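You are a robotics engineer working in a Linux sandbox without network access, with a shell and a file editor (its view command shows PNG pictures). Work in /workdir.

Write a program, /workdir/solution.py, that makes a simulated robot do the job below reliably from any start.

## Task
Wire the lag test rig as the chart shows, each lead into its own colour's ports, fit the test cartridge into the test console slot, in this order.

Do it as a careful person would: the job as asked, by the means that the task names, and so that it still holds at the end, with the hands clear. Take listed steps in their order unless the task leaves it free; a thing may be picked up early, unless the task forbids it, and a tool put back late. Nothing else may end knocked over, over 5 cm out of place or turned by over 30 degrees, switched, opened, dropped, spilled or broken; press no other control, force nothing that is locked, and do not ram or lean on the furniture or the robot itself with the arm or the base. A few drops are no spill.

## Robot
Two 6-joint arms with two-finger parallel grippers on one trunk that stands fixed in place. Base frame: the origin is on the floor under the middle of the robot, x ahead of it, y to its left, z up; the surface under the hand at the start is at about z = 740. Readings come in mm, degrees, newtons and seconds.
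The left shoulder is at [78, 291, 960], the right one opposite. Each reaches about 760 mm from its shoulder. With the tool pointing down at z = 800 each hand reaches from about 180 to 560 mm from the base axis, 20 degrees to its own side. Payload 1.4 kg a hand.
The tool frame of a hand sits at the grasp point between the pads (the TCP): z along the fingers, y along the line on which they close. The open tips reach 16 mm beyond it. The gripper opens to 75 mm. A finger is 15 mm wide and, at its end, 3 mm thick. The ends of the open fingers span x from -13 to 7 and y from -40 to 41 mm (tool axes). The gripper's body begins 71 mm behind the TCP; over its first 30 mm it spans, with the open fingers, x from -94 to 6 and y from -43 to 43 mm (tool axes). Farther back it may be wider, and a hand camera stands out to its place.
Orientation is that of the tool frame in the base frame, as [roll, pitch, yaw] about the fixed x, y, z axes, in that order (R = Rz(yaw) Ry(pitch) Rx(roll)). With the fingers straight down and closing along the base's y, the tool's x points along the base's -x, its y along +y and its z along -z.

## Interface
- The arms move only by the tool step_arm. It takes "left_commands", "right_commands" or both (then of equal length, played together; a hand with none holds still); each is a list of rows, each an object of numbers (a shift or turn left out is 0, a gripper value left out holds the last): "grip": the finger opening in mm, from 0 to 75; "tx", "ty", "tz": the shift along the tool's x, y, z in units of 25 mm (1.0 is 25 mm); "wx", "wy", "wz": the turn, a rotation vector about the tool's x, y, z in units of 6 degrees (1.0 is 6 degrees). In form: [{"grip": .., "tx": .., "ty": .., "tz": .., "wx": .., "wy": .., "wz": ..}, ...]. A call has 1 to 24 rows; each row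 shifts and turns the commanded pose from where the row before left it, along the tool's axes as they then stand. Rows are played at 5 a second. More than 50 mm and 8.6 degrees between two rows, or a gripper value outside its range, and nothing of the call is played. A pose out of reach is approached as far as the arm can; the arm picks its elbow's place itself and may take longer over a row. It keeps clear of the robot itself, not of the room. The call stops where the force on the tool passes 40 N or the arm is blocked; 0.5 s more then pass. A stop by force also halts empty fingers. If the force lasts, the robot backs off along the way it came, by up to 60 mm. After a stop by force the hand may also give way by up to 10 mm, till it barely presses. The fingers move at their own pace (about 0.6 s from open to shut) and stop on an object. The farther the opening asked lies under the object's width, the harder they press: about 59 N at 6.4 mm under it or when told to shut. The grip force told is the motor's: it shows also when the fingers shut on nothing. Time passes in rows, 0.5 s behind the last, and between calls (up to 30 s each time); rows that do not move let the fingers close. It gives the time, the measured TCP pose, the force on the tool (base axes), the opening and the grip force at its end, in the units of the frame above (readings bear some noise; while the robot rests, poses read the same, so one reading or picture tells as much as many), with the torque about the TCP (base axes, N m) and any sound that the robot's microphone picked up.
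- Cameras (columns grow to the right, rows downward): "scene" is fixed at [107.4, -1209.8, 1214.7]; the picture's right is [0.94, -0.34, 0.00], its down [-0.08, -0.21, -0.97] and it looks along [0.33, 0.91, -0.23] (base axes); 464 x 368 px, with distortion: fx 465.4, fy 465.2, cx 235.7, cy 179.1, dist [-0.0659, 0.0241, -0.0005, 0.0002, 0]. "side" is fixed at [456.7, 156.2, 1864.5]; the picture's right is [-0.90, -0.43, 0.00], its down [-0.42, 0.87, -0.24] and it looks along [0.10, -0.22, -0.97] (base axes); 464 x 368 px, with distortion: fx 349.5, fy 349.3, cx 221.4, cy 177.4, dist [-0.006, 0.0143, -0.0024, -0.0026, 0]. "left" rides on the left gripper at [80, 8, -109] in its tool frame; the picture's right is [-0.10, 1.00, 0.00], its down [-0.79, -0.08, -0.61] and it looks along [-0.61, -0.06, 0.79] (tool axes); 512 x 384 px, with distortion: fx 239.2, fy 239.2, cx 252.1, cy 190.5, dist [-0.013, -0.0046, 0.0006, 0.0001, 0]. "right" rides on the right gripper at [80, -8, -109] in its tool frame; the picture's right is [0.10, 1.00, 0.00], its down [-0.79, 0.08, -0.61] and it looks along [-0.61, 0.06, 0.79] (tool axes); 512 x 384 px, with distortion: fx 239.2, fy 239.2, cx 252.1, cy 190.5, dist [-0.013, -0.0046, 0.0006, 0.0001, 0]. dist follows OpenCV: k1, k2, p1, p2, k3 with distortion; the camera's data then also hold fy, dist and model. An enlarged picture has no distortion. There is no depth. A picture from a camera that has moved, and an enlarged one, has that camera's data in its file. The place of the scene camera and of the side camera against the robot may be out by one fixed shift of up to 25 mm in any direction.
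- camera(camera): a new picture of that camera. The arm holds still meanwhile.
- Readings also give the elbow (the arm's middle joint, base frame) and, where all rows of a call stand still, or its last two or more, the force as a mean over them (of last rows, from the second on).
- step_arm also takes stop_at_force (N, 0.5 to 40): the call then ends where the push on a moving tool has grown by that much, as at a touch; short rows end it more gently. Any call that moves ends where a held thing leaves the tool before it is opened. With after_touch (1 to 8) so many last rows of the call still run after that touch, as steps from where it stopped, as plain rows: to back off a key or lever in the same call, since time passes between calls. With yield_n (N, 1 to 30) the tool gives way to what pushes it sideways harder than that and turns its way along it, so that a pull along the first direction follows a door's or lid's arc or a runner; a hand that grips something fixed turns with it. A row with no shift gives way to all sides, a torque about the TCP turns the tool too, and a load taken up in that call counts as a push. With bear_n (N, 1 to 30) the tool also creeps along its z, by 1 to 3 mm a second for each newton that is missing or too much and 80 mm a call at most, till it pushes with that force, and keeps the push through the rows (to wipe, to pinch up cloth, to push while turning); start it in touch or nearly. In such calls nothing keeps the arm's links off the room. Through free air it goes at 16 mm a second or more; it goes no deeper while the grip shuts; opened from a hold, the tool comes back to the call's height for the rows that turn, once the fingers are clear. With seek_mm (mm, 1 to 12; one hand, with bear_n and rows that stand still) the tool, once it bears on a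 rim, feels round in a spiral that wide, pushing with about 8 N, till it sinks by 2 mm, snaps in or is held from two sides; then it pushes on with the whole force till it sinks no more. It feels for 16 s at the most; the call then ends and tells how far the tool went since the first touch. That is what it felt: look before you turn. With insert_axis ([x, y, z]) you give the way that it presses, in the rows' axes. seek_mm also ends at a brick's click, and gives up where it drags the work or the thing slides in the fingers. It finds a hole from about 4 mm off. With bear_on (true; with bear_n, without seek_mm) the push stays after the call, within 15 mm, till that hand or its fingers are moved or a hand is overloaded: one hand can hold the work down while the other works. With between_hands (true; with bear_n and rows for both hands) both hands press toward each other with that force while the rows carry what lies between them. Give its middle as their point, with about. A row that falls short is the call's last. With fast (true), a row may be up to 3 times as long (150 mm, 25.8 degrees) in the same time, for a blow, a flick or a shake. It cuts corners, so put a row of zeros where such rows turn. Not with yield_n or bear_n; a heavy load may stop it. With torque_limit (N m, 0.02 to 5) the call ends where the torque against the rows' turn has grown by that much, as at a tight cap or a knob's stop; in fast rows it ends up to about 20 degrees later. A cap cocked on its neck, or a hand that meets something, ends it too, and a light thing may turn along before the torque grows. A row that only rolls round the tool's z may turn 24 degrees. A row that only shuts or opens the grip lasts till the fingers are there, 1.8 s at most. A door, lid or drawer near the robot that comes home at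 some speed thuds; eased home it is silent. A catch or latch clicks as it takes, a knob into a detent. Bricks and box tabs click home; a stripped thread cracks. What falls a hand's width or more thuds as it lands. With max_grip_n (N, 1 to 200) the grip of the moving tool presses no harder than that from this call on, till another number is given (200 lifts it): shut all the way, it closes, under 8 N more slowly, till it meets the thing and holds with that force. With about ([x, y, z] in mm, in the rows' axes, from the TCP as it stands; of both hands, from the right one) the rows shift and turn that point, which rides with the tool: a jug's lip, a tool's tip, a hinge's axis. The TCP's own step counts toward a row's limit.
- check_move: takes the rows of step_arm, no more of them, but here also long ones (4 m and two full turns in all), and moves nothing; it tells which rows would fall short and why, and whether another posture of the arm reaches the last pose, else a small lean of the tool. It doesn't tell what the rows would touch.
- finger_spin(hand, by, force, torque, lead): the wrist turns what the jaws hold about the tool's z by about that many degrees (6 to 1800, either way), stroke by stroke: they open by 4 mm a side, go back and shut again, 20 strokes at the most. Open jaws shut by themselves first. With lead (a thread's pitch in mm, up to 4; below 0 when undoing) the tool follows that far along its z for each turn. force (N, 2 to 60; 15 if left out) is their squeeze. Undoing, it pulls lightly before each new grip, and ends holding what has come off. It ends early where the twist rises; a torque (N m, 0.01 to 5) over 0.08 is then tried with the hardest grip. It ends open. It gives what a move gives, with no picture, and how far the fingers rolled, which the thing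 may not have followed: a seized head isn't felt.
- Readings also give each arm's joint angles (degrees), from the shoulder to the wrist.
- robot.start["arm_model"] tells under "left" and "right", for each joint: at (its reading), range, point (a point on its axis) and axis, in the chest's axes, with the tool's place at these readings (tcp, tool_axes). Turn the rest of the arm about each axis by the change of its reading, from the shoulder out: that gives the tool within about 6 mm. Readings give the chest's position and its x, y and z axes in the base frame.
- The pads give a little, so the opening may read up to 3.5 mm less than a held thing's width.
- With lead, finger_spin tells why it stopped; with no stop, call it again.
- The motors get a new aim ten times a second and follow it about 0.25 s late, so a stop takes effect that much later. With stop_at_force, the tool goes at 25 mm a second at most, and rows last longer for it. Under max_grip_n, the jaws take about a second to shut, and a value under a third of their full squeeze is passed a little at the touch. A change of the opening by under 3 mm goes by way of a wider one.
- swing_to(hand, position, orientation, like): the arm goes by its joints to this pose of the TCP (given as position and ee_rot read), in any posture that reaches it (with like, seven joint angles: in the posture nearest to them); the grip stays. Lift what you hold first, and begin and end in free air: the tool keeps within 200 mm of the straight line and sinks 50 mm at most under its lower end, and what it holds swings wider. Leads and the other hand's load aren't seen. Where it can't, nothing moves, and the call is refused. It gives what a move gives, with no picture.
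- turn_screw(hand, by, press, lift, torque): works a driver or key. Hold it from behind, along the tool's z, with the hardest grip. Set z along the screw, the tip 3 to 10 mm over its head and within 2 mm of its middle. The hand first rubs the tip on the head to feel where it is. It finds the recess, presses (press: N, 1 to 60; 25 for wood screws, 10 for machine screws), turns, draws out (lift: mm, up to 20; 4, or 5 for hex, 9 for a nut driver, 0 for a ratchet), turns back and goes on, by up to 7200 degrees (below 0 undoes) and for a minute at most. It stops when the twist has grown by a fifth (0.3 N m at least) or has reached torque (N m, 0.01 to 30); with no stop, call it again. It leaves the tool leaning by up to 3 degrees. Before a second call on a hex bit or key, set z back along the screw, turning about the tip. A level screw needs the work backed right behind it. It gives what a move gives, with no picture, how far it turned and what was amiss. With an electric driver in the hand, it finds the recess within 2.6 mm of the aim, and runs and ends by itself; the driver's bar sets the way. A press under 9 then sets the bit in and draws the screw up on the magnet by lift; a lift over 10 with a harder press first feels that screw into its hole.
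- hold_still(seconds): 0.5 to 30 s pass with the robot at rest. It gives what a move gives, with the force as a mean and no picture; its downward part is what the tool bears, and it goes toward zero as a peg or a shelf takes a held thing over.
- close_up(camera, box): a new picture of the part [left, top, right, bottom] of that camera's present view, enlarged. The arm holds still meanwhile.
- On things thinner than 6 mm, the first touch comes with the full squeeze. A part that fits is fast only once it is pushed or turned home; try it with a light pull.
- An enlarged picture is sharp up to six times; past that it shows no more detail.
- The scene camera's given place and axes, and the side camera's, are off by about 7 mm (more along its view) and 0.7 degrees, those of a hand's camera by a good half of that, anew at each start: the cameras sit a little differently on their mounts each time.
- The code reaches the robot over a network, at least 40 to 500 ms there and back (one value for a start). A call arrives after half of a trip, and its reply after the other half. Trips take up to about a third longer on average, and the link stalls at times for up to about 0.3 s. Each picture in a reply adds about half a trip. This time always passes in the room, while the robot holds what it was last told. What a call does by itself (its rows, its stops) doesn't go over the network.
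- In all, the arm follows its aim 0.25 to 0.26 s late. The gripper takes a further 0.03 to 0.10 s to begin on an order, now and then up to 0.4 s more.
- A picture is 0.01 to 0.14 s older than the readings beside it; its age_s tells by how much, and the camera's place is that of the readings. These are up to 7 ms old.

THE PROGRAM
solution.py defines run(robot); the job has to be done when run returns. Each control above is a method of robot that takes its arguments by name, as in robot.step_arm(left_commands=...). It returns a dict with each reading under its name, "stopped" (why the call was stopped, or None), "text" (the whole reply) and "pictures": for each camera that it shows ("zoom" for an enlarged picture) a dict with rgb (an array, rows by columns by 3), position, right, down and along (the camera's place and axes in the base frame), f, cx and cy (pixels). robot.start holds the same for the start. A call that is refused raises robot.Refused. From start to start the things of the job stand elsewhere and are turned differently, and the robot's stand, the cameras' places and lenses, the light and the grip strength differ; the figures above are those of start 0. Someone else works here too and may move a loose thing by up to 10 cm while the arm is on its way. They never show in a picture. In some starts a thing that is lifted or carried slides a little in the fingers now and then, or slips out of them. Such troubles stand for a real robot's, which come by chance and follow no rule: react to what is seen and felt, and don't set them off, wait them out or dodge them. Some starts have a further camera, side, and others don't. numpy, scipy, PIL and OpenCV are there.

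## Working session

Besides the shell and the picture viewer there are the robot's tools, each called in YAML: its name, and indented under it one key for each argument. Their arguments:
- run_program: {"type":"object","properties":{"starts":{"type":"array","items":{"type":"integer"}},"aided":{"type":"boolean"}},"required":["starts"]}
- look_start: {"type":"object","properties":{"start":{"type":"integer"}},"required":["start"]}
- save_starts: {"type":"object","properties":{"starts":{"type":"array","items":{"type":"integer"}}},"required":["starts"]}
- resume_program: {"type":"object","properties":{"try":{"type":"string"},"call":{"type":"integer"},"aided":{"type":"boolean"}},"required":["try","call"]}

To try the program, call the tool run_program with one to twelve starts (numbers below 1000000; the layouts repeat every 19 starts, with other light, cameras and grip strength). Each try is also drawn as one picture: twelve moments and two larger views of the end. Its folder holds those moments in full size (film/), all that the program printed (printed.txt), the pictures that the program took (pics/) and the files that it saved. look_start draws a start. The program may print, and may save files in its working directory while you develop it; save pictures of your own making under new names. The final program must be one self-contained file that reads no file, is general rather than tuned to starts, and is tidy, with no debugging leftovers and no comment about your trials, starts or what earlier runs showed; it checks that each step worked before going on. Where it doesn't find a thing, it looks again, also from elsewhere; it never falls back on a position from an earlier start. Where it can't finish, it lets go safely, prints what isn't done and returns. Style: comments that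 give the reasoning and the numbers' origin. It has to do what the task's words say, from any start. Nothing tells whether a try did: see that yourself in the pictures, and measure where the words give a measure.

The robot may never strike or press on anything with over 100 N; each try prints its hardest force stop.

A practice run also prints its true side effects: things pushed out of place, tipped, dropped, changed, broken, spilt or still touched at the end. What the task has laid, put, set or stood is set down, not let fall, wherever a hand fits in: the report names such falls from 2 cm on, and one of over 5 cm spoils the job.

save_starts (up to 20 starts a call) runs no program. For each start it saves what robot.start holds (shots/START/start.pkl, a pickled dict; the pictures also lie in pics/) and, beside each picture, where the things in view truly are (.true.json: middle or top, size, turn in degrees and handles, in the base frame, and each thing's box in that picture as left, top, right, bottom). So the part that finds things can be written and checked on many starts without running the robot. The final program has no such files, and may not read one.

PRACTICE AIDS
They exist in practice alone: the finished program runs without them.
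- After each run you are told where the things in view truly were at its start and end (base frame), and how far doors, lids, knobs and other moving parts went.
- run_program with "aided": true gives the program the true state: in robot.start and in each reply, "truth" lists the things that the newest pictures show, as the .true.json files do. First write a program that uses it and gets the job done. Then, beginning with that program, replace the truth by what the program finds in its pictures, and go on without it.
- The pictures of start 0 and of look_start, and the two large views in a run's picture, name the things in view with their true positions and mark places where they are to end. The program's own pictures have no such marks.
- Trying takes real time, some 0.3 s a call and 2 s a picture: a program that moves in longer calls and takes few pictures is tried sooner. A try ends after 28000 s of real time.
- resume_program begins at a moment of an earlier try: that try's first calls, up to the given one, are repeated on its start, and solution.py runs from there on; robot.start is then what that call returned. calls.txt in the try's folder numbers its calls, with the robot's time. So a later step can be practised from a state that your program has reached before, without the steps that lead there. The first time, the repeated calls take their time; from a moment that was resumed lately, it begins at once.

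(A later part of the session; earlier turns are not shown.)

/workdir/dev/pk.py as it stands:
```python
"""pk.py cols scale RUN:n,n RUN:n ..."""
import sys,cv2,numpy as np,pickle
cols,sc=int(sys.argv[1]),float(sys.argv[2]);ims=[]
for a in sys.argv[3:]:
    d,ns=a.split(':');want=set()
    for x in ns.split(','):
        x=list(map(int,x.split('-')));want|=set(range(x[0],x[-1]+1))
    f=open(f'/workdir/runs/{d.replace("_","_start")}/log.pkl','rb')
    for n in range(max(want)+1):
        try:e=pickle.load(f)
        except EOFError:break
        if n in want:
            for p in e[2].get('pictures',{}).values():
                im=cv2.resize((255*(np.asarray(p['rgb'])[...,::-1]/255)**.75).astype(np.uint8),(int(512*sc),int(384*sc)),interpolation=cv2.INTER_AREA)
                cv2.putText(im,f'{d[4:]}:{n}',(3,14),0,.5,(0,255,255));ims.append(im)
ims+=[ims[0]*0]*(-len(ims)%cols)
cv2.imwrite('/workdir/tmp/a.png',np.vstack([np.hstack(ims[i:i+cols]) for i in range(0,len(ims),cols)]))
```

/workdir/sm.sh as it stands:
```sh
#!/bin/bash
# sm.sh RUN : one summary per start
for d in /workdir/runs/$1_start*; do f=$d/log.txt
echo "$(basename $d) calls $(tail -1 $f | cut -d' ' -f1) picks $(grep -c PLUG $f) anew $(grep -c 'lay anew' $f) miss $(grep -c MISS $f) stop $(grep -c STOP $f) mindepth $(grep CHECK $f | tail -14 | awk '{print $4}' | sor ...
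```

run_program:
  starts: [1014,1015,1019,1023,1024,1025,1027,1028,1029,1031,1032,1047]

```text
start 1014: the program ran to its end; ended at 1166 s after 752 calls; force stops 0; side effects: none; picture: runs/032_start1014/film.png
truly, at the start (base frame, mm): yellow lead middle [333.0, 233.0, 744.0]; yellow plug middle [442.0, 244.0, 746.0], turned -89.0 degrees; yellow plug middle [447.0, 226.0, 746.0], turned -85.0 degrees; white lead middle [331.0, 292.0, 744.0]; white plug middle [431.0, 357.0, 746.0], turned -67.0 degrees; white plug middle [437.0, 313.0, 746.0], turned -65.0 degrees; green lead middle [296.0, 11.0, 743.0]; green plug middle [399.0, 61.0, 746.0], turned -76.0 degrees; green plug middle [411.0, 17.0, 746.0], turned -76.0 degrees; blue lead middle [383.0, 126.0, 743.0]; blue plug middle [492.0, 161.0, 746.0], turned -84.0 degrees; blue plug middle [497.0, 115.0, 746.0], turned -84.0 degrees; red lead middle [385.0, -84.0, 743.0]; red plug middle [480.0, -19.0, 746.0], turned -67.0 degrees; red plug middle [498.0, -61.0, 746.0], turned -67.0 degrees; black lead middle [335.0, -323.0, 743.0]
truly, at the end (base frame, mm): yellow lead middle [459.0, 288.0, 760.0]; yellow plug middle [548.0, 387.0, 770.0], turned -88.0 degrees; yellow plug middle [547.0, 253.0, 770.0], turned -90.0 degrees; white lead middle [449.0, 301.0, 757.0]; white plug middle [548.0, 352.0, 770.0], turned -91.0 degrees; white plug middle [548.0, 219.0, 770.0], turned -91.0 degrees; green lead middle [441.0, 93.0, 756.0]; green plug middle [548.0, 169.0, 770.0], turned -90.0 degrees; green plug middle [548.0, 31.0, 770.0], turned -90.0 degrees; blue lead middle [442.0, 78.0, 755.0]; blue plug middle [548.0, 135.0, 770.0], turned -90.0 degrees; blue plug middle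 [548.0, -3.0, 770.0], turned -91.0 degrees; red lead middle [440.0, 33.0, 756.0]; red plug middle [547.0, 101.0, 770.0], turned -90.0 degrees; red plug middle [548.0, -37.0, 770.0], turned -90.0 degrees; black lead middle [439.0, -153.0, 757.0]
next_plug: another lead has come up with the plug
next_plug: another lead has come up with the plug
All leads are wired and the cartridge is fitted.

start 1015: the program ran to its end; ended at 887 s after 606 calls; force stops 0; side effects: none; picture: runs/032_start1015/film.png
truly, at the start (base frame, mm): yellow lead middle [370.0, 193.0, 743.0]; yellow plug middle [481.0, 219.0, 746.0], turned -88.0 degrees; yellow plug middle [482.0, 173.0, 746.0], turned -88.0 degrees; white lead middle [339.0, 310.0, 743.0]; white plug middle [447.0, 355.0, 746.0], turned -91.0 degrees; white plug middle [446.0, 309.0, 746.0], turned -91.0 degrees; green lead middle [330.0, 32.0, 743.0]; green plug middle [443.0, 19.0, 746.0], turned -108.0 degrees; green plug middle [429.0, -25.0, 746.0], turned -108.0 degrees; blue lead middle [384.0, 120.0, 743.0]; blue plug middle [497.0, 135.0, 746.0], turned -94.0 degrees; blue plug middle [494.0, 89.0, 746.0], turned -94.0 degrees; red lead middle [393.0, -138.0, 743.0]; red plug middle [479.0, -68.0, 746.0], turned -69.0 degrees; red plug middle [511.0, -116.0, 746.0], turned -66.0 degrees; black lead middle [399.0, -250.0, 743.0]
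truly, at the end (base frame, mm): yellow lead middle [442.0, 255.0, 756.0]; yellow plug middle [547.0, 338.0, 770.0], turned -90.0 degrees; yellow plug middle [548.0, 203.0, 770.0], turned -90.0 degrees; white lead middle [441.0, 237.0, 756.0]; white plug middle [548.0, 302.0, 770.0], turned -90.0 degrees; white plug middle [548.0, 169.0, 770.0], turned -90.0 degrees; green lead middle [441.0, 44.0, 756.0]; green plug middle [548.0, 119.0, 770.0], turned -89.0 degrees; green plug middle [548.0, -19.0, 770.0], turned -91.0 degrees; blue lead middle [442.0, 28.0, 755.0]; blue plug middle [548.0, 85.0, 770.0], turned -90.0 degrees; blue plug middle [548.0, -53.0, 770.0], turned -90.0 degrees; red lead middle [440.0, -17.0, 756.0]; red plug middle [547.0, 51.0, 770.0], turned -89.0 degrees; red plug middle [547.0, -87.0, 769.0], turned -90.0 degrees; black lead middle [440.0, -215.0, 760.0]
All leads are wired and the cartridge is fitted.

start 1019: the program ran to its end; ended at 1050 s after 658 calls; force stops 0; side effects: none; picture: runs/032_start1019/film.png
truly, at the start (base frame, mm): yellow lead middle [268.0, 214.0, 743.0]; yellow plug middle [377.0, 250.0, 746.0], turned -83.0 degrees; yellow plug middle [382.0, 205.0, 746.0], turned -83.0 degrees; white lead middle [259.0, 296.0, 743.0]; white plug middle [362.0, 347.0, 746.0], turned -75.0 degrees; white plug middle [373.0, 302.0, 746.0], turned -75.0 degrees; green lead middle [268.0, 95.0, 743.0]; green plug middle [381.0, 79.0, 746.0], turned -110.0 degrees; green plug middle [365.0, 35.0, 746.0], turned -110.0 degrees; blue lead middle [348.0, 143.0, 743.0]; blue plug middle [462.0, 140.0, 746.0], turned -103.0 degrees; blue plug middle [452.0, 95.0, 746.0], turned -103.0 degrees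; red lead middle [284.0, -9.0, 743.0]; red plug middle [397.0, -28.0, 746.0], turned -111.0 degrees; red plug middle [380.0, -71.0, 746.0], turned -111.0 degrees; black lead middle [357.0, -341.0, 743.0]
truly, at the end (base frame, mm): yellow lead middle [391.0, 323.0, 757.0]; yellow plug middle [498.0, 388.0, 770.0], turned -90.0 degrees; yellow plug middle [498.0, 253.0, 770.0], turned -90.0 degrees; white lead middle [391.0, 281.0, 753.0]; white plug middle [497.0, 352.0, 770.0], turned -90.0 degrees; white plug middle [498.0, 219.0, 770.0], turned -90.0 degrees; green lead middle [391.0, 89.0, 757.0]; green plug middle [498.0, 169.0, 770.0], turned -89.0 degrees; green plug middle [498.0, 31.0, 770.0], turned -90.0 degrees; blue lead middle [392.0, 73.0, 756.0]; blue plug middle [498.0, 135.0, 770.0], turned -89.0 degrees; blue plug middle [498.0, -3.0, 770.0], turned -91.0 degrees; red lead middle [390.0, 33.0, 758.0]; red plug middle [498.0, 101.0, 770.0], turned -89.0 degrees; red plug middle [498.0, -37.0, 770.0], turned -90.0 degrees; black lead middle [389.0, -154.0, 756.0]
All leads are wired and the cartridge is fitted.

start 1023: the program ran to its end; ended at 1042 s after 675 calls; force stops 0; side effects: none; picture: runs/032_start1023/film.png
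truly, at the start (base frame, mm): yellow lead middle [341.0, 240.0, 743.0]; yellow plug middle [450.0, 276.0, 746.0], turned -83.0 degrees; yellow plug middle [455.0, 230.0, 746.0], turned -83.0 degrees; white lead middle [307.0, 316.0, 743.0]; white plug middle [414.0, 356.0, 746.0], turned -81.0 degrees; white plug middle [421.0, 310.0, 746.0], turned -81.0 degrees; green lead middle [256.0, 15.0, 743.0]; green plug middle [358.0, 67.0, 746.0], turned -74.0 degrees; green plug middle [371.0, 20.0, 746.0], turned -76.0 degrees; blue lead middle [330.0, 167.0, 743.0]; blue plug middle [443.0, 183.0, 746.0], turned -93.0 degrees; blue plug middle [441.0, 137.0, 746.0], turned -93.0 degrees; red lead middle [346.0, 71.0, 743.0]; red plug middle [459.0, 55.0, 746.0], turned -110.0 degrees; red plug middle [444.0, 12.0, 746.0], turned -110.0 degrees; black lead middle [281.0, -234.0, 743.0]
truly, at the end (base frame, mm): yellow lead middle [392.0, 309.0, 757.0]; yellow plug middle [498.0, 388.0, 770.0], turned -90.0 degrees; yellow plug middle [498.0, 253.0, 770.0], turned -90.0 degrees; white lead middle [391.0, 292.0, 756.0]; white plug middle [498.0, 352.0, 770.0], turned -90.0 degrees; white plug middle [498.0, 219.0, 770.0], turned -90.0 degrees; green lead middle [395.0, 102.0, 766.0]; green plug middle [498.0, 31.0, 770.0], turned 92.0 degrees; green plug middle [498.0, 169.0, 770.0], turned 90.0 degrees; blue lead middle [391.0, 67.0, 756.0]; blue plug middle [498.0, 135.0, 770.0], turned -90.0 degrees; blue plug middle [498.0, -3.0, 770.0], turned -90.0 degrees; red lead middle [391.0, 30.0, 755.0]; red plug middle [498.0, 101.0, 770.0], turned -90.0 degrees; red plug middle [498.0, -37.0, 770.0], turned -90.0 degrees; black lead middle [390.0, -168.0, 757.0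]
All leads are wired and the cartridge is fitted.

start 1024: the program ran to its end; ended at 1067 s after 643 calls; force stops 0; side effects: none; picture: runs/032_start1024/film.png
truly, at the start (base frame, mm): yellow lead middle [272.0, 215.0, 743.0]; yellow plug middle [387.0, 215.0, 746.0], turned -102.0 degrees; yellow plug middle [377.0, 170.0, 746.0], turned -102.0 degrees; white lead middle [306.0, 324.0, 743.0]; white plug middle [418.0, 301.0, 746.0], turned -113.0 degrees; white plug middle [400.0, 259.0, 746.0], turned -113.0 degrees; green lead middle [332.0, -66.0, 743.0]; green plug middle [416.0, 12.0, 746.0], turned -58.0 degrees; green plug middle [440.0, -28.0, 746.0], turned -60.0 degrees; blue lead middle [273.0, 41.0, 743.0]; blue plug middle [364.0, 109.0, 746.0], turned -65.0 degrees; blue plug middle [384.0, 68.0, 746.0], turned -65.0 degrees; red lead middle [278.0, -122.0, 744.0]; red plug middle [369.0, -53.0, 746.0], turned -60.0 degrees; red plug middle [388.0, -93.0, 746.0], turned -65.0 degrees; black lead middle [329.0, -196.0, 747.0]
truly, at the end (base frame, mm): yellow lead middle [391.0, 265.0, 757.0]; yellow plug middle [498.0, 338.0, 770.0], turned -90.0 degrees; yellow plug middle [498.0, 203.0, 770.0], turned -90.0 degrees; white lead middle [392.0, 248.0, 755.0]; white plug middle [498.0, 302.0, 770.0], turned -90.0 degrees; white plug middle [498.0, 169.0, 770.0], turned -90.0 degrees; green lead middle [392.0, 40.0, 755.0]; green plug middle [498.0, 119.0, 770.0], turned -89.0 degrees; green plug middle [498.0, -19.0, 770.0], turned -90.0 degrees; blue lead middle [391.0, 26.0, 758.0]; blue plug middle [498.0, 85.0, 770.0], turned -89.0 degrees; blue plug middle [498.0, -53.0, 770.0], turned -91.0 degrees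; red lead middle [392.0, -28.0, 755.0]; red plug middle [498.0, 51.0, 770.0], turned -90.0 degrees; red plug middle [498.0, -87.0, 770.0], turned -90.0 degrees; black lead middle [400.0, -228.0, 765.0]
All leads are wired and the cartridge is fitted.

start 1025: the program ran to its end; ended at 1225 s after 724 calls; force stops 0; side effects: none; picture: runs/032_start1025/film.png
truly, at the start (base frame, mm): yellow lead middle [394.0, 154.0, 743.0]; yellow plug middle [500.0, 197.0, 746.0], turned -79.0 degrees; yellow plug middle [508.0, 152.0, 746.0], turned -79.0 degrees; white lead middle [383.0, 333.0, 743.0]; white plug middle [500.0, 323.0, 746.0], turned -124.0 degrees; white plug middle [474.0, 286.0, 746.0], turned -124.0 degrees; green lead middle [357.0, -3.0, 744.0]; green plug middle [466.0, 8.0, 746.0], turned -97.0 degrees; green plug middle [472.0, -34.0, 746.0], turned -96.0 degrees; blue lead middle [361.0, 52.0, 744.0]; blue plug middle [474.0, 100.0, 746.0], turned -75.0 degrees; blue plug middle [463.0, 62.0, 746.0], turned -66.0 degrees; red lead middle [314.0, -128.0, 743.0]; red plug middle [415.0, -75.0, 746.0], turned -74.0 degrees; red plug middle [428.0, -119.0, 746.0], turned -74.0 degrees; black lead middle [387.0, -323.0, 743.0]
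truly, at the end (base frame, mm): yellow lead middle [452.0, 260.0, 758.0]; yellow plug middle [548.0, 203.0, 770.0], turned -89.0 degrees; yellow plug middle [548.0, 338.0, 770.0], turned -90.0 degrees; white lead middle [442.0, 223.0, 755.0]; white plug middle [548.0, 302.0, 770.0], turned -90.0 degrees; white plug middle [548.0, 169.0, 770.0], turned -90.0 degrees; green lead middle [441.0, 53.0, 755.0]; green plug middle [548.0, 119.0, 770.0], turned -89.0 degrees; green plug middle [548.0, -19.0, 770.0], turned -91.0 degrees; blue lead middle [441.0, 15.0, 756.0]; blue plug middle [548.0, 85.0, 770.0], turned -90.0 degrees; blue plug middle [548.0, -53.0, 770.0], turned -90.0 degrees; red lead middle [441.0, -18.0, 757.0]; red plug middle [548.0, 51.0, 770.0], turned -89.0 degrees; red plug middle [548.0, -87.0, 770.0], turned -89.0 degrees; black lead middle [439.0, -207.0, 756.0]
next_plug: left arm: stopped in row 1 (left hand): the held thing left the tool; the commanded pose is now the measured one
next_plug: the fingers have shut beside the purple lead, or on more than it
All leads are wired and the cartridge is fitted.

start 1027: the program ran to its end; ended at 973 s after 620 calls; force stops 0; side effects: none; picture: runs/032_start1027/film.png
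truly, at the start (base frame, mm): yellow lead middle [363.0, 225.0, 743.0]; yellow plug middle [478.0, 224.0, 746.0], turned -102.0 degrees; yellow plug middle [468.0, 179.0, 746.0], turned -102.0 degrees; white lead middle [385.0, 330.0, 743.0]; white plug middle [482.0, 387.0, 746.0], turned -70.0 degrees; white plug middle [498.0, 344.0, 746.0], turned -70.0 degrees; green lead middle [308.0, 5.0, 745.0]; green plug middle [421.0, 25.0, 746.0], turned -84.0 degrees; green plug middle [418.0, -16.0, 746.0], turned -95.0 degrees; blue lead middle [390.0, 22.0, 744.0]; blue plug middle [488.0, 79.0, 746.0], turned -72.0 degrees; blue plug middle [505.0, 36.0, 746.0], turned -73.0 degrees; red lead middle [272.0, -57.0, 743.0]; red plug middle [384.0, -74.0, 746.0], turned -107.0 degrees; red plug middle [371.0, -115.0, 746.0], turned -110.0 degrees; black lead middle [252.0, -216.0, 743.0]
truly, at the end (base frame, mm): yellow lead middle [441.0, 268.0, 757.0]; yellow plug middle [548.0, 338.0, 770.0], turned -90.0 degrees; yellow plug middle [548.0, 203.0, 770.0], turned -90.0 degrees; white lead middle [443.0, 251.0, 755.0]; white plug middle [548.0, 302.0, 770.0], turned -90.0 degrees; white plug middle [548.0, 169.0, 770.0], turned -91.0 degrees; green lead middle [440.0, 50.0, 756.0]; green plug middle [548.0, 119.0, 770.0], turned -90.0 degrees; green plug middle [548.0, -19.0, 770.0], turned -90.0 degrees; blue lead middle [441.0, 12.0, 755.0]; blue plug middle [548.0, 85.0, 770.0], turned -89.0 degrees; blue plug middle [548.0, -53.0, 770.0], turned -90.0 degrees; red lead middle [441.0, -15.0, 757.0]; red plug middle [548.0, 51.0, 770.0], turned -90.0 degrees; red plug middle [548.0, -87.0, 770.0], turned -90.0 degrees; black lead middle [439.0, -202.0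, 758.0]
All leads are wired and the cartridge is fitted.

start 1028: the program ran to its end; ended at 1245 s after 743 calls; force stops 0; side effects: none; picture: runs/032_start1028/film.png
truly, at the start (base frame, mm): yellow lead middle [367.0, 194.0, 743.0]; yellow plug middle [479.0, 217.0, 746.0], turned -90.0 degrees; yellow plug middle [479.0, 171.0, 746.0], turned -90.0 degrees; white lead middle [403.0, 440.0, 738.0]; white plug middle [508.0, 393.0, 746.0], turned -126.0 degrees; white plug middle [480.0, 356.0, 746.0], turned -127.0 degrees; green lead middle [329.0, 43.0, 743.0]; green plug middle [443.0, 33.0, 746.0], turned -106.0 degrees; green plug middle [430.0, -11.0, 746.0], turned -106.0 degrees; blue lead middle [305.0, 133.0, 743.0]; blue plug middle [419.0, 130.0, 746.0], turned -103.0 degrees; blue plug middle [409.0, 85.0, 746.0], turned -103.0 degrees; red lead middle [357.0, -122.0, 744.0]; red plug middle [454.0, -65.0, 746.0], turned -71.0 degrees; red plug middle [469.0, -108.0, 746.0], turned -71.0 degrees; black lead middle [411.0, -368.0, 743.0]
truly, at the end (base frame, mm): yellow lead middle [443.0, 258.0, 756.0]; yellow plug middle [548.0, 338.0, 770.0], turned -90.0 degrees; yellow plug middle [548.0, 203.0, 770.0], turned -90.0 degrees; white lead middle [440.0, 241.0, 756.0]; white plug middle [548.0, 302.0, 770.0], turned -90.0 degrees; white plug middle [548.0, 169.0, 770.0], turned -90.0 degrees; green lead middle [442.0, 41.0, 755.0]; green plug middle [548.0, 119.0, 770.0], turned -90.0 degrees; green plug middle [548.0, -19.0, 770.0], turned -90.0 degrees; blue lead middle [442.0, 27.0, 757.0]; blue plug middle [548.0, 85.0, 770.0], turned -90.0 degrees; blue plug middle [548.0, -53.0, 770.0], turned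 -90.0 degrees; red lead middle [461.0, -48.0, 760.0]; red plug middle [548.0, 51.0, 770.0], turned -89.0 degrees; red plug middle [548.0, -87.0, 770.0], turned -90.0 degrees; black lead middle [439.0, -204.0, 753.0]
next_plug: the fingers have shut beside the red lead, or on more than it
next_plug: right arm: stopped in row 4 (right hand): the held thing left the tool; the commanded pose is now the measured one
All leads are wired and the cartridge is fitted.

start 1029: the program ran to its end; ended at 983 s after 625 calls; force stops 0; side effects: none; picture: runs/032_start1029/film.png
truly, at the start (base frame, mm): yellow lead middle [322.0, 145.0, 743.0]; yellow plug middle [418.0, 207.0, 746.0], turned -69.0 degrees; yellow plug middle [435.0, 164.0, 746.0], turned -69.0 degrees; white lead middle [349.0, 359.0, 743.0]; white plug middle [455.0, 316.0, 746.0], turned -124.0 degrees; white plug middle [429.0, 278.0, 746.0], turned -124.0 degrees; green lead middle [350.0, -4.0, 744.0]; green plug middle [461.0, 12.0, 746.0], turned -89.0 degrees; green plug middle [463.0, -32.0, 746.0], turned -94.0 degrees; blue lead middle [398.0, 37.0, 743.0]; blue plug middle [496.0, 97.0, 746.0], turned -70.0 degrees; blue plug middle [511.0, 52.0, 746.0], turned -71.0 degrees; red lead middle [391.0, -86.0, 743.0]; red plug middle [503.0, -64.0, 746.0], turned -91.0 degrees; red plug middle [502.0, -110.0, 746.0], turned -91.0 degrees; black lead middle [386.0, -292.0, 743.0]
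truly, at the end (base frame, mm): yellow lead middle [441.0, 264.0, 756.0]; yellow plug middle [547.0, 338.0, 770.0], turned -90.0 degrees; yellow plug middle [548.0, 203.0, 770.0], turned -89.0 degrees; white lead middle [442.0, 249.0, 755.0]; white plug middle [548.0, 302.0, 770.0], turned -90.0 degrees; white plug middle [548.0, 169.0, 770.0], turned -90.0 degrees; green lead middle [441.0, 42.0, 757.0]; green plug middle [548.0, 119.0, 770.0], turned -89.0 degrees; green plug middle [548.0, -19.0, 770.0], turned -89.0 degrees; blue lead middle [444.0, 23.0, 756.0]; blue plug middle [548.0, 85.0, 770.0], turned -90.0 degrees; blue plug middle [548.0, -53.0, 770.0], turned -91.0 degrees; red lead middle [440.0, -15.0, 758.0]; red plug middle [548.0, 51.0, 770.0], turned -91.0 degrees; red plug middle [547.0, -87.0, 770.0], turned -91.0 degrees; black lead middle [439.0, -212.0, 756.0]
All leads are wired and the cartridge is fitted.

start 1031: the program ran to its end; ended at 1093 s after 672 calls; force stops 0; side effects: none; picture: runs/032_start1031/film.png
truly, at the start (base frame, mm): yellow lead middle [334.0, 267.0, 743.0]; yellow plug middle [448.0, 274.0, 746.0], turned -98.0 degrees; yellow plug middle [441.0, 228.0, 746.0], turned -98.0 degrees; white lead middle [371.0, 330.0, 745.0]; white plug middle [440.0, 425.0, 746.0], turned -65.0 degrees; white plug middle [459.0, 383.0, 746.0], turned -65.0 degrees; green lead middle [331.0, 36.0, 744.0]; green plug middle [430.0, 83.0, 746.0], turned -79.0 degrees; green plug middle [448.0, 45.0, 746.0], turned -77.0 degrees; blue lead middle [324.0, 176.0, 743.0]; blue plug middle [439.0, 172.0, 746.0], turned -104.0 degrees; blue plug middle [428.0, 127.0, 746.0], turned -104.0 degrees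; red lead middle [350.0, 22.0, 745.0]; red plug middle [460.0, -10.0, 746.0], turned -115.0 degrees; red plug middle [442.0, -46.0, 746.0], turned -118.0 degrees; black lead middle [350.0, -284.0, 743.0]
truly, at the end (base frame, mm): yellow lead middle [393.0, 311.0, 755.0]; yellow plug middle [497.0, 388.0, 770.0], turned -89.0 degrees; yellow plug middle [498.0, 253.0, 770.0], turned -90.0 degrees; white lead middle [391.0, 289.0, 755.0]; white plug middle [498.0, 352.0, 770.0], turned -90.0 degrees; white plug middle [497.0, 220.0, 770.0], turned -92.0 degrees; green lead middle [391.0, 89.0, 755.0]; green plug middle [497.0, 168.0, 770.0], turned -89.0 degrees; green plug middle [498.0, 31.0, 770.0], turned -90.0 degrees; blue lead middle [391.0, 76.0, 757.0]; blue plug middle [498.0, 135.0, 769.0], turned -90.0 degrees; blue plug middle [498.0, -3.0, 770.0], turned -91.0 degrees; red lead middle [392.0, 23.0, 756.0]; red plug middle [498.0, 101.0, 770.0], turned -90.0 degrees; red plug middle [498.0, -37.0, 770.0], turned -90.0 degrees; black lead middle [391.0, -170.0, 755.0]
All leads are wired and the cartridge is fitted.

start 1032: the program ran to its end; ended at 1836 s after 910 calls; force stops 0; side effects: none; picture: runs/032_start1032/film.png
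truly, at the start (base frame, mm): yellow lead middle [351.0, 206.0, 744.0]; yellow plug middle [463.0, 223.0, 746.0], turned -92.0 degrees; yellow plug middle [463.0, 179.0, 746.0], turned -93.0 degrees; white lead middle [359.0, 258.0, 744.0]; white plug middle [468.0, 305.0, 746.0], turned -73.0 degrees; white plug middle [466.0, 266.0, 746.0], turned -70.0 degrees; green lead middle [321.0, 39.0, 743.0]; green plug middle [434.0, 25.0, 746.0], turned -109.0 degrees; green plug middle [420.0, -19.0, 746.0], turned -109.0 degrees; blue lead middle [406.0, 110.0, 743.0]; blue plug middle [518.0, 134.0, 746.0], turned -90.0 degrees; blue plug middle [518.0, 88.0, 746.0], turned -90.0 degrees; red lead middle [276.0, -112.0, 743.0]; red plug middle [387.0, -82.0, 746.0], turned -86.0 degrees; red plug middle [390.0, -127.0, 746.0], turned -86.0 degrees; black lead middle [293.0, -331.0, 743.0]
truly, at the end (base frame, mm): yellow lead middle [442.0, 261.0, 757.0]; yellow plug middle [547.0, 338.0, 770.0], turned -90.0 degrees; yellow plug middle [548.0, 203.0, 770.0], turned -90.0 degrees; white lead middle [463.0, 221.0, 768.0]; white plug middle [548.0, 302.0, 770.0], turned -90.0 degrees; white plug middle [547.0, 169.0, 770.0], turned 91.0 degrees; green lead middle [441.0, 44.0, 757.0]; green plug middle [548.0, 119.0, 770.0], turned -89.0 degrees; green plug middle [548.0, -19.0, 770.0], turned -90.0 degrees; blue lead middle [442.0, 29.0, 755.0]; blue plug middle [548.0, 85.0, 770.0], turned -90.0 degrees; blue plug middle [547.0, -53.0, 770.0], turned -91.0 degrees; red lead middle [441.0, -14.0, 756.0]; red plug middle [548.0, 51.0, 770.0], turned -90.0 degrees; red plug middle [548.0, -87.0, 770.0], turned -90.0 degrees; black lead middle [439.0, -210.0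, 756.0]
next_plug: the fingers have shut beside the white lead, or on more than it
next_plug: the fingers have shut beside the white lead, or on more than it
next_plug: the fingers have shut beside the white lead, or on more than it
next_plug: the fingers have shut beside the white lead, or on more than it
next_plug: the fingers have shut beside the white lead, or on more than it
next_plug: the lead has caught on something
next_plug: the fingers have shut beside the white lead, or on more than it
All leads are wired and the cartridge is fitted.

start 1047: the program ran to its end; ended at 1371 s after 758 calls; force stops 0; side effects: none; picture: runs/032_start1047/film.png
truly, at the start (base frame, mm): yellow lead middle [367.0, 194.0, 743.0]; yellow plug middle [479.0, 217.0, 746.0], turned -90.0 degrees; yellow plug middle [479.0, 171.0, 746.0], turned -90.0 degrees; white lead middle [403.0, 440.0, 738.0]; white plug middle [508.0, 393.0, 746.0], turned -126.0 degrees; white plug middle [480.0, 356.0, 746.0], turned -127.0 degrees; green lead middle [329.0, 43.0, 743.0]; green plug middle [443.0, 33.0, 746.0], turned -106.0 degrees; green plug middle [430.0, -11.0, 746.0], turned -106.0 degrees; blue lead middle [305.0, 133.0, 743.0]; blue plug middle [419.0, 130.0, 746.0], turned -103.0 degrees; blue plug middle [409.0, 85.0, 746.0], turned -103.0 degrees; red lead middle [357.0, -122.0, 744.0]; red plug middle [454.0, -65.0, 746.0], turned -71.0 degrees; red plug middle [469.0, -108.0, 746.0], turned -71.0 degrees; black lead middle [411.0, -368.0, 743.0]
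truly, at the end (base frame, mm): yellow lead middle [443.0, 258.0, 757.0]; yellow plug middle [548.0, 338.0, 770.0], turned -90.0 degrees; yellow plug middle [548.0, 203.0, 770.0], turned -90.0 degrees; white lead middle [441.0, 241.0, 756.0]; white plug middle [548.0, 302.0, 770.0], turned -90.0 degrees; white plug middle [548.0, 169.0, 770.0], turned -90.0 degrees; green lead middle [442.0, 42.0, 755.0]; green plug middle [548.0, 119.0, 770.0], turned -90.0 degrees; green plug middle [548.0, -19.0, 770.0], turned -90.0 degrees; blue lead middle [441.0, 27.0, 757.0]; blue plug middle [547.0, 85.0, 770.0], turned -90.0 degrees; blue plug middle [548.0, -53.0, 770.0], turned -90.0 degrees; red lead middle [467.0, -63.0, 762.0]; red plug middle [548.0, 51.0, 770.0], turned -89.0 degrees; red plug middle [548.0, -87.0, 770.0], turned -89.0 degrees; black lead middle [440.0, -203.0, 753.0]
next_plug: the purple plug no longer shows where it lay
All leads are wired and the cartridge is fitted.
```

```bash
cd /workdir; ./sm.sh 032; for d in runs/032_*; do echo -n "$(basename $d) "; grep -E "\] (enter|slot|seat) " $d/log.txt | awk '{printf "%s |", $0} END {print ""}' | sed -E 's/\[[0-9]+\] //g; s/slot \[[^]]*\] [0-9.]+ (\[[^]]*\]) (-?[0-9.]+) \[[^]]*\]/\1/g; s/seat \[ *\S+ +\S+ +(\S+)[^]]*\] ([0-9.]+) \[[^]]*\]/S \1 \2/g' | cut -c1-260; done; grep STOP runs/032_*/log.txt | cut -c1-250; cat dev/final.py
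```

```text
032_start1014 calls [752] picks 22 anew 4 miss 1 stop 0 mindepth 10.13 | [270] SNAG [293] SNAG 
032_start1015 calls [606] picks 16 anew 2 miss 2 stop 0 mindepth 12.78 | 
032_start1019 calls [658] picks 18 anew 4 miss 3 stop 0 mindepth 12.58 | 
032_start1023 calls [675] picks 19 anew 5 miss 0 stop 0 mindepth 13.32 | 
032_start1024 calls [643] picks 18 anew 4 miss 2 stop 0 mindepth 13.44 | 
032_start1025 calls [724] picks 21 anew 6 miss 2 stop 1 mindepth 13.17 | [104] left arm: stopped in row 1 (left hand): held [596] shut beside purple lead 
032_start1027 calls [620] picks 17 anew 3 miss 1 stop 0 mindepth 13.07 | 
032_start1028 calls [743] picks 20 anew 5 miss 3 stop 1 mindepth 13.11 | [472] shut beside red lead [563] right arm: stopped in row 4 (right hand): he 
032_start1029 calls [625] picks 17 anew 3 miss 1 stop 0 mindepth 12.96 | 
032_start1031 calls [672] picks 18 anew 4 miss 3 stop 0 mindepth 12.79 | 
032_start1032 calls [910] picks 27 anew 7 miss 0 stop 0 mindepth 12.4 | [333] shut beside white lead [393] shut beside white lead [422] shut beside white lead [451] shut beside white lead [478] shut beside white lead [512] lead has caught on something [758] shut beside white lead 
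032_start1047 calls [758] picks 22 anew 7 miss 2 stop 0 mindepth 12.57 | [217] purple plug GONE 
032_start1014 enter 10.0 |[ 2.54  4.51 11.04] |[  1.38  -1.58 -13.14] |S 1.04 0.81 |S -0.52 0.82 |
032_start1015 enter 13.5 |[ 0.26  1.05 10.35] |[ 1.17  0.14 -9.43] |S 1.26 0.82 |S 0.01 0.81 |
032_start1019 enter 4.0 |[ 5.42  2.11 12.11] |[ -0.14  -1.02 -13.23] |S 1.93 0.85 |S 0.51 0.86 |
032_start1023 enter 4.0 |[ 4.64  3.4  13.01] |[ 0.28  1.36 -4.06] |[  0.09   0.98 -11.14] |S 1.04 0.89 |S -0.19 0.87 |
032_start1024 enter 4.0 |[ 6.13  2.15 13.67] |[ -0.25  -1.33 -13.19] |S 2.49 0.8 |S 0.74 0.76 |
032_start1025 enter 11.5 |[ 8.16  1.15 14.29] |[ 0.14  1.22 -5.33] |[ 0.24  1.09 -5.83] |S 2.19 0.83 |S 0.7 0.82 |
032_start1027 enter 12.0 |[ 3.26  1.21 12.  ] |[ 0.99 -0.11 -7.41] |S 1.41 0.82 |S 0.11 0.82 |
032_start1028 enter 15.0 |[ 4.29 -3.94 13.77] |[  2.03   3.47 -11.35] |S 0. 0.83 |S -1.35 0.83 |
032_start1029 enter 10.0 |[ 7.46  3.35 15.98] |[ 0.34  0.21 -9.71] |S 0.88 0.81 |S -0.49 0.8 |
032_start1031 enter 4.0 |[ 9.11  5.39 15.49] |[ -0.18  -0.99 -10.58] |S 0.88 0.81 |S -0.69 0.86 |
032_start1032 enter 11.0 |[ 6.08  3.18 14.31] |[  1.08  -0.49 -10.96] |S 0.46 0.85 |S -0.57 0.84 |
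032_start1047 enter 15.0 |[ 3.82 -2.54 16.46] |[  1.69   0.44 -10.61] |S 0.59 0.8 |S -0.56 0.8 |
runs/032_start1025/log.txt:[104] STOP ['t: 182.6', "left joints allow a turn about the tool's z of: [80.0, -160.0]", 'stopped in row 1 (left hand): the held thing left the tool; the commanded pose is now the measured one']
runs/032_start1028/log.txt:[563] STOP ['t: 944.5', "right joints allow a turn about the tool's z of: [90.0, -150.0]", 'stopped in row 4 (right hand): the held thing left the tool; the commanded pose is now the measured one']
"""final.py RUN... : per run one row: the last four check views and the last picture"""
import sys,cv2,numpy as np,pickle,glob
rows=[]
for d in sum((sorted(glob.glob(f'/workdir/runs/{a}')) for a in sys.argv[1:]),[]):
    f=open(d+'/log.pkl','rb');ar=[];last=None
    while True:
        try:name,k,rep,_=pickle.load(f)
        except EOFError:break
        if name=='close_up':
            last=np.asarray(rep['pictures']['zoom']['rgb'])
            if abs(k['box'][2]-k['box'][0]-512/1.8)<2: ar=ar[-11:]+[last]
    ims=[cv2.resize((255*(p[...,::-1]/255)**.7).astype(np.uint8),(288,216),interpolation=cv2.INTER_AREA) for p in ar[::3]+[last]]
    cv2.putText(ims[0],d.split('_')[-1],(3,14),0,.5,(0,255,255));rows.append(np.hstack(ims))
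cv2.imwrite('/workdir/tmp/a.png',np.vstack(rows))
```

```bash
cd /workdir && awk -F'[][]' '$2>=40 && $2<=860' runs/032_start1032/log.txt | grep -E "ORDER|PLUG (white|yellow)|closed|lay anew|FAILED|strayed|pressed|\] down|short|CHECK [0-3] " | awk '/PLUG/{s=1} /ORDER|CHECK/{print;next} s{print} /closed/{s=0} /lay anew|FAILED/{print}' | cut -c1-140 | uniq; grep -B1 -A12 "CHECK .* 10.13" runs/032_start1014/log.txt | grep -v -E "nudge|settle|align" | cut -c1-130
```

```text
[62] ORDER ('purple', 'yellow', 'black', 'blue', 'white', 'green', 'red') [2, 2, 2, 2, 2, 2, 2]
[126] PLUG yellow left [-102.16 -115.22    7.05] [-2.45 -1.18] cost 0.0 True 31 19.6 None
[130] down [-2.4   0.17  2.07]
[131] closed 9.8
[152] PLUG yellow left [ -86.36 -162.07    7.34] [-38.17  -0.97] cost 0.0 True 31 19.6 None
[158] down [-0.78 -0.44  1.48]
[159] closed 10.0
[190] lay anew [-130.   -584.62    5.8 ] 0.0
[316] PLUG white left [-56.94 -13.04   6.97] [-0.99 -1.32] cost 2.63 False 70 13.0 -10.0
[323] down [-0.41 -0.52  0.16]
[326] strayed 0.0 0.0
[328] short [2.03 0.23 5.41]
[329] down [1.99 0.74 5.05]
[330] pressed [2.   1.03 4.52]
[333] closed 0.0
[333] FAILED next_plug the fingers have shut beside the white lead, or on more than it
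[342] PLUG white left [-74.25   6.92   6.55] [-6.01 -0.9 ] cost 0.3 True 40 19.6 2.0
[349] down [ 0.31  0.63 -0.01]
[352] strayed 0.0 0.8
[354] down [ 1.56 -0.83  1.26]
[355] closed 10.0
[375] PLUG white left [-54.37  -3.35   6.28] [18.84 -0.98] cost 3.07 True 40 17.3 14.0
[382] short [1.11 0.38 3.52]
[383] down [0.25 1.5  0.39]
[386] strayed -5.5 0.72
[391] short [ 0.53 -7.38  3.95]
[392] down [ 1.09 -7.24  2.59]
[393] closed 0.0
[393] FAILED next_plug the fingers have shut beside the white lead, or on more than it
[402] PLUG white left [-35.53  -9.8    5.08] [28.38  0.38] cost 5.52 False 100 13.0 22.0
[409] short [ 2.55 -1.09  3.09]
[410] down [ 0.78 -0.49  0.29]
[413] strayed -6.0 0.61
[418] down [-0.8   0.79  2.99]
[419] pressed [-1.22  0.61  2.23]
[422] closed 0.0
[422] FAILED next_plug the fingers have shut beside the white lead, or on more than it
[431] PLUG white left [-36.68 -16.46   4.79] [24.13  0.08] cost 3.04 False 100 13.0 -12.0
[438] down [-0.15 -0.24  0.7 ]
[441] strayed 9.0 0.66
[446] short [ 0.83 -0.8   3.3 ]
[447] down [ 0.93 -0.94  3.13]
[448] pressed [ 1.1  -0.61  2.36]
[451] closed 0.0
[451] FAILED next_plug the fingers have shut beside the white lead, or on more than it
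[460] PLUG white left [-29.23  -5.16   5.47] [22.65 -1.55] cost 6.48 False 100 13.0 8.0
[466] down [ 1.38 -1.1   2.24]
[469] strayed -8.0 0.56
[474] down [ 1.35 -0.59  2.97]
[475] pressed [1.43 0.25 2.31]
[478] closed 6.1
[478] FAILED next_plug the fingers have shut beside the white lead, or on more than it
[488] PLUG white left [-29.52  -7.44   5.01] [23.97 -0.94] cost 7.01 False 100 13.0 8.0
[495] down [-2.12  0.86  1.53]
[498] strayed -6.0 0.54
[503] short [ 2.42 -0.63  4.86]
[504] down [ 2.24 -1.24  4.28]
[505] pressed [ 2.59 -0.63  3.59]
[508] closed 3.1
[510] lay anew [-80.   -98.44   5.8 ] 0.0
[512] FAILED next_plug the lead has caught on something
[625] lay anew [-110.   -442.31    5.8 ] -33.23
[646] lay anew [-140.   -472.91    5.8 ] -0.0
[671] lay anew [ -80.   -443.51    5.8 ] -0.0
[729] CHECK 0 13.05
[729] CHECK 1 13.39
[729] CHECK 2 13.71
[729] CHECK 3 None
[733] ORDER ('purple', 'yellow', 'black', 'blue', 'white', 'green', 'red') [0, 1, 0, 0, 0, 0, 0]
[739] PLUG white left [-34.75   1.56   5.96] [16.12 -0.55] cost 4.36 False 80 13.0 8.0
[745] down [-0.82 -0.76  0.78]
[748] strayed -7.0 0.72
[753] short [1.22 0.55 4.85]
[754] down [ 0.92 -0.3   4.76]
[755] pressed [0.82 0.03 3.48]
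[758] closed 0.0
[758] FAILED next_plug the fingers have shut beside the white lead, or on more than it
[767] PLUG white left [-31.37   3.29   5.74] [30.99 -0.24] cost 5.16 False 80 13.0 8.0
[773] short [ 1.55 -1.32  3.96]
[774] down [ 0.47 -0.75  1.86]
[777] strayed -1.5 0.88
[780] down [2.5  0.33 2.33]
[781] pressed [1.72 2.13 1.7 ]
[784] closed 1.1
[786] lay anew [-80.   -94.71   5.8 ] 0.0
[798] PLUG white left [ -74.62 -110.68   11.9 ] [-13.57 -19.71] cost 0.27 True 29 19.6 0.0
[803] down [-0.53  0.48  1.88]
[806] strayed -1.0 0.92
[807] down [ 3.69 -0.12  1.33]
[808] closed 9.8
[810] lay anew [ -80.   -180.68    5.8 ] -0.0
[822] PLUG white left [ -94.73 -171.99    9.95] [-38.83 -14.54] cost 0.79 True 29 19.6 None
[828] down [-0.86 -0.11  0.58]
[829] closed 10.0
[696]   port 4 [10.13 -0.18 -0.25] 0.97 1.0
[696] CHECK 4 10.13
[696]   port 5 [14.07  0.22 -0.05] 0.97 1.0
[696] CHECK 5 14.07
[696]   port 6 [13.65 -0.06 -0.22] 0.97 1.0
[696] CHECK 6 13.65
[696] PLUG green left [ -20.87 -219.     29.5 ] [0.16 0.  ] cost 0.0 True 31 19.6 None
[699] hover [-0.78 -0.09  0.76] 0.76 0.85 111
[701] down [-0.7   0.87  0.39]
[702] closed 9.9
[703] push 8 [10.48  0.2   0.15] 
```

```bash
cd /workdir && python3 dev/pk.py 4 0.68 032_1032:310-312,336-338,369-375,396-402,425-427,482-484,734-739,792-794; awk -F'[][]' '$2>=690 && $2<=722' runs/032_start1014/log.txt | grep -v -E "nudge|settle" | cut -c1-130; grep -n -A22 "PORT 4$" runs/032_start1014/log.txt | grep -E "feel|push|SOUND|hold" | cut -c1-130
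```

```text
[696]   align [0.58 0.  ] 0.76 223.03
[696]   align [3.61 1.3 ] 0.76 191.85
[696]   align [-1.08  0.46] 0.72 222.52
[696]   port 4 [10.13 -0.18 -0.25] 0.97 1.0
[696] CHECK 4 10.13
[696]   port 5 [14.07  0.22 -0.05] 0.97 1.0
[696] CHECK 5 14.07
[696]   port 6 [13.65 -0.06 -0.22] 0.97 1.0
[696] CHECK 6 13.65
[696] PLUG green left [ -20.87 -219.     29.5 ] [0.16 0.  ] cost 0.0 True 31 19.6 None
[699] hover [-0.78 -0.09  0.76] 0.76 0.85 111
[701] down [-0.7   0.87  0.39]
[702] closed 9.9
[703] push 8 [10.48  0.2   0.15] 
[704] push 11 [12.14  0.52  0.57] 
[705] SOUND heard snap
[705] push 13 [14.9   0.83  0.56] snap
[708] CKPT
[714]   align [-0.14  0.43] 0.75 122.5
[714]   align [2.56 0.  ] 0.71 101.02
[714]   align [-1.85 -0.31] 0.72 156.41
[714]   port 0 [13.6  -0.35 -0.02] 0.93 1.0
[714] CHECK 0 13.6
[714]   port 1 [13.54  0.58  0.26] 0.98 0.61
[714] CHECK 1 13.54
[714]   port 2 [12.95  0.03  0.17] 0.98 1.0
[714] CHECK 2 12.95
[714]   port 3 [13.83  0.79  0.08] 0.89 0.6
[714] CHECK 3 13.83
[717] standing [-0.08 -0.32  0.36 -0.26] 0.77
[721] took 15.2 [-0.88 -0.   -0.63 -0.    0.39  0.  ]
420-[270] hold [0.19 0.07 0.85 0.53 0.51] 0.64 0.95
442-[293] hold [0.41 0.08 1.46 0.55 1.33] 0.66 1.0
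465-[317] hold [10.68 -0.1   2.02  0.38 -6.52] 0.66 0.57
467-[323] hold [6.31 0.03 1.46 0.13 5.59] 0.9 1.0
```

View /workdir/tmp/a.png

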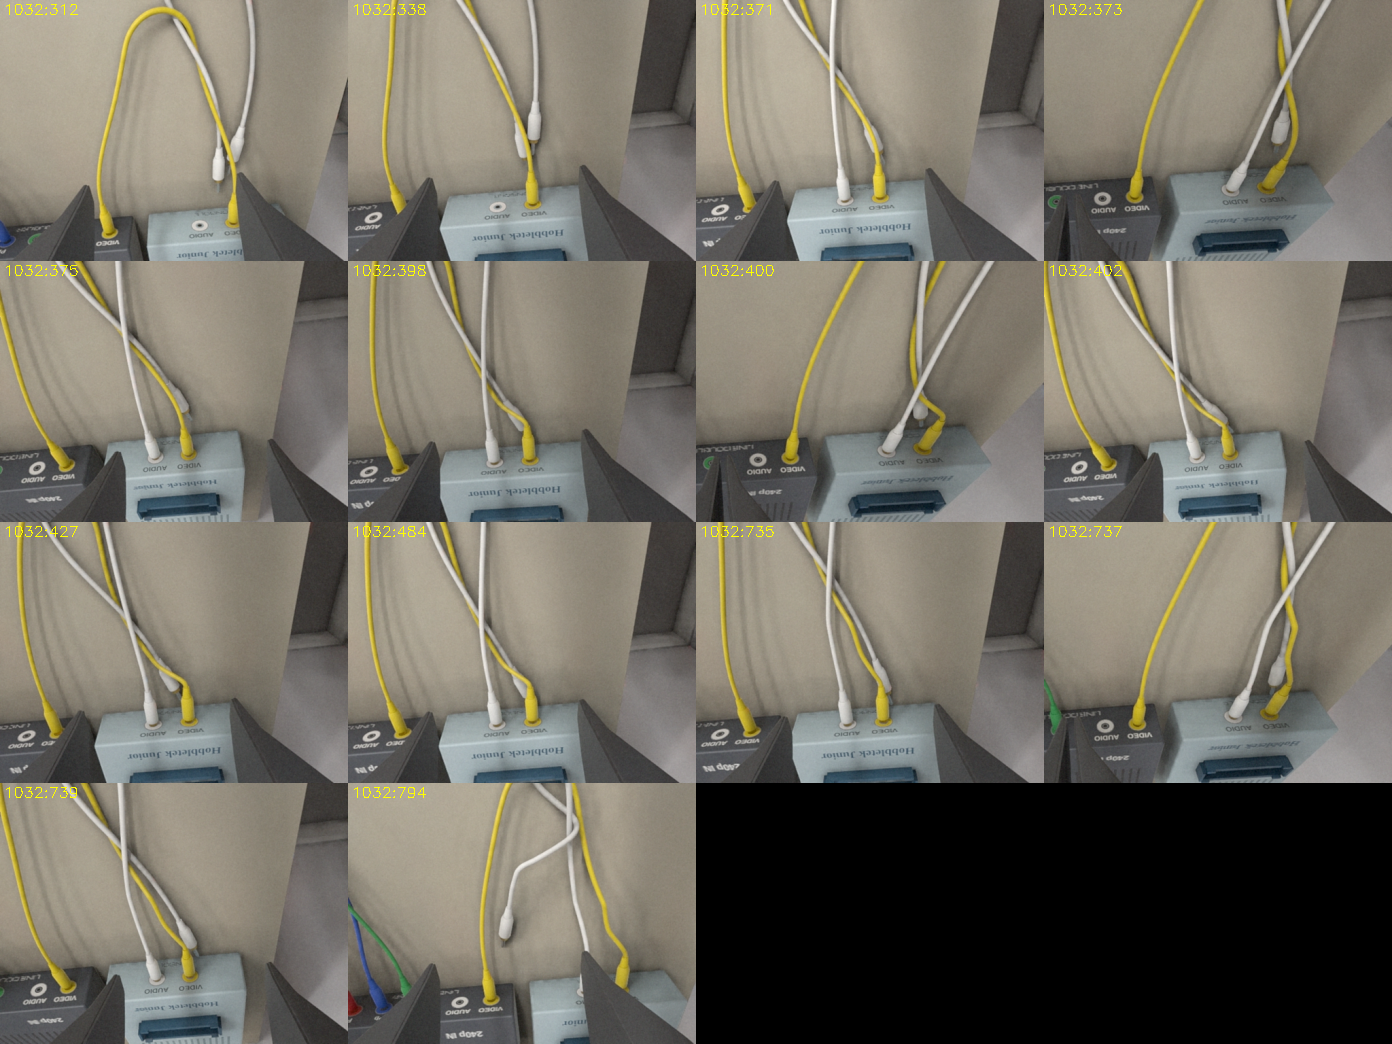

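```bash
cd /workdir && awk -F'[][]' '$2>=300 && $2<=690' runs/032_start1014/log.txt | grep -E "PORT|PLUG|push|SOUND|lay anew|FAILED|CHECK|lift" | cut -c1-130 | head -70; grep -c "SOUND heard snap" runs/032_*/log.txt; grep -E "CHECK [0-9]+ (([0-9]|1[01])\.|None)" runs/02[578]_*/log.txt runs/032_*/log.txt | cut -c1-100
```

```text
[303] PORT 4
[303] PLUG green left [-163.33 -323.48    8.53] [12.5  -4.85] cost 0.98 True 37 19.6 0.0
[315] lift [0. 0. 0.] 66.97
[330] push 8 [5.11 1.49 0.94] 
[331] push 11 [6.14 1.57 1.05] 
[332] push 13 [8.44 1.57 1.63] 
[333] push 15 [8.36 2.17 1.4 ] 
[334] push 17 [8.42 2.17 1.35] 
[335] push 19 [8.43 2.09 1.44] 
[344] CHECK 4 6.51
[344] PLUG green left [ -24.49 -219.     29.5 ] [0.16 0.  ] cost 0.0 True 31 19.6 None
[351] push 8 [7.22 0.05 0.21] 
[352] push 11 [7.78 0.29 0.32] 
[353] push 13 [8.62 0.35 0.48] 
[354] push 15 [8.81 0.7  0.16] 
[355] push 17 [9.3  0.74 0.48] 
[356] push 19 [9.73 0.75 0.66] 
[357] push 21 [10.15  0.86  0.7 ] 
[366] PORT 7
[366] PLUG green left [-130.29 -387.06    8.52] [-43.27  -5.17] cost 0.0 True 31 19.6 None
[373] lift [-4.37  4.11  0.  ] 43.48
[385] push 8 [9.52 1.22 0.94] 
[386] SOUND heard snap
[386] push 11 [14.71  1.68  1.12] snap
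[396] PORT 6
[396] PLUG red left [ -84.38 -408.93    6.12] [23.13 -0.57] cost 0.0 True 31 19.6 None
[403] lift [-5.52 -2.36  0.  ] 45.88
[416] push 8 [9.3  1.7  1.06] 
[417] SOUND heard snap
[417] push 11 [13.31  2.1   1.15] snap
[427] PORT 9
[427] PLUG red right [ -59.43 -448.6     5.14] [-31.62  -0.77] cost 0.0 True 31 19.6 None
[435] lift [0. 0. 0.] 46.2
[445] push 8 [ 8.59 -0.52  0.47] 
[446] push 11 [10.03 -1.19  0.46] 
[447] SOUND heard snap
[447] push 13 [13.79 -1.42  0.68] snap
[456] PORT 11
[456] PLUG purple right [ -64.57 -563.29    5.89] [ 8.1  -1.21] cost 0.0 True 31 19.6 None
[462] lift [0. 0. 0.] 30.11
[471] push 8 [ 7.77 -0.7   0.79] 
[472] SOUND heard snap
[472] push 11 [12.72 -0.77  0.92] snap
[481] PORT 13
[481] PLUG purple right [ -52.7  -610.82    5.74] [-8.1  -1.74] cost 0.0 True 31 19.6 None
[487] lift [0. 0. 0.] 30.2
[511] push 8 [ 6.97 -0.72  0.72] 
[512] SOUND heard snap
[512] push 11 [12.13 -1.08  1.2 ] snap
[528] PORT 3
[528] PLUG white left [-45.9  -27.61   6.23] [-14.26  -1.06] cost 0.31 True 29 17.3 None
[535] lift [0. 0. 0.] 47.31
[547] push 8 [8.63 1.15 1.14] 
[548] SOUND heard snap
[548] push 11 [13.95  1.52  1.15] snap
[557] PORT 1
[557] PLUG white left [-35.81   8.75   6.07] [16.43 -1.22] cost 1.71 False 100 21.0 0.0
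[574] lift [-13.3    1.77   0.  ] 50.7
[576] lay anew [-120.      1.75    5.8 ] 0.0
[588] PORT 1
[588] PLUG white left [-114.67   45.91    7.86] [36.06 -0.94] cost 0.0 True 31 19.6 None
[596] lift [0. 0. 0.] 45.64
[606] push 8 [8.05 0.71 1.12] 
[607] SOUND heard snap
[607] push 11 [13.51  0.77  1.46] snap
[617] PORT 10
[617] PLUG black right [-139.09 -642.95    7.75] [25.99 -1.  ] cost 0.0 True 31 19.6 None
[624] lift [-5.39 -2.63  0.  ] 43.75
[639] push 8 [ 8.87 -0.59  0.25] 
[640] SOUND heard snap
runs/032_start1014/log.txt:15
runs/032_start1015/log.txt:15
runs/032_start1019/log.txt:15
runs/032_start1023/log.txt:15
runs/032_start1024/log.txt:15
runs/032_start1025/log.txt:15
runs/032_start1027/log.txt:15
runs/032_start1028/log.txt:15
runs/032_start1029/log.txt:15
runs/032_start1031/log.txt:15
runs/032_start1032/log.txt:15
runs/032_start1047/log.txt:15
runs/025_start54/log.txt:[243] CHECK 10 10.79
runs/025_start54/log.txt:[572] CHECK 7 8.23
runs/025_start54/log.txt:[591] CHECK 10 11.23
runs/025_start54/log.txt:[627] CHECK 10 11.15
runs/025_start54/log.txt:[627] CHECK 11 11.44
runs/025_start54/log.txt:[673] CHECK 10 10.9
runs/025_start54/log.txt:[721] CHECK 10 11.06
runs/025_start69/log.txt:[650] CHECK 1 None
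runs/025_start73/log.txt:[130] CHECK 2 7.2
runs/025_start73/log.txt:[680] CHECK 2 11.96
runs/027_start81/log.txt:[693] CHECK 7 None
runs/028_start1009/log.txt:[155] CHECK 10 8.4
runs/028_start1009/log.txt:[791] CHECK 8 6.8
runs/028_start1009/log.txt:[816] CHECK 9 None
runs/028_start1009/log.txt:[823] CHECK 6 None
runs/032_start1014/log.txt:[344] CHECK 4 6.51
runs/032_start1014/log.txt:[696] CHECK 4 10.13
runs/032_start1032/log.txt:[729] CHECK 3 None
```

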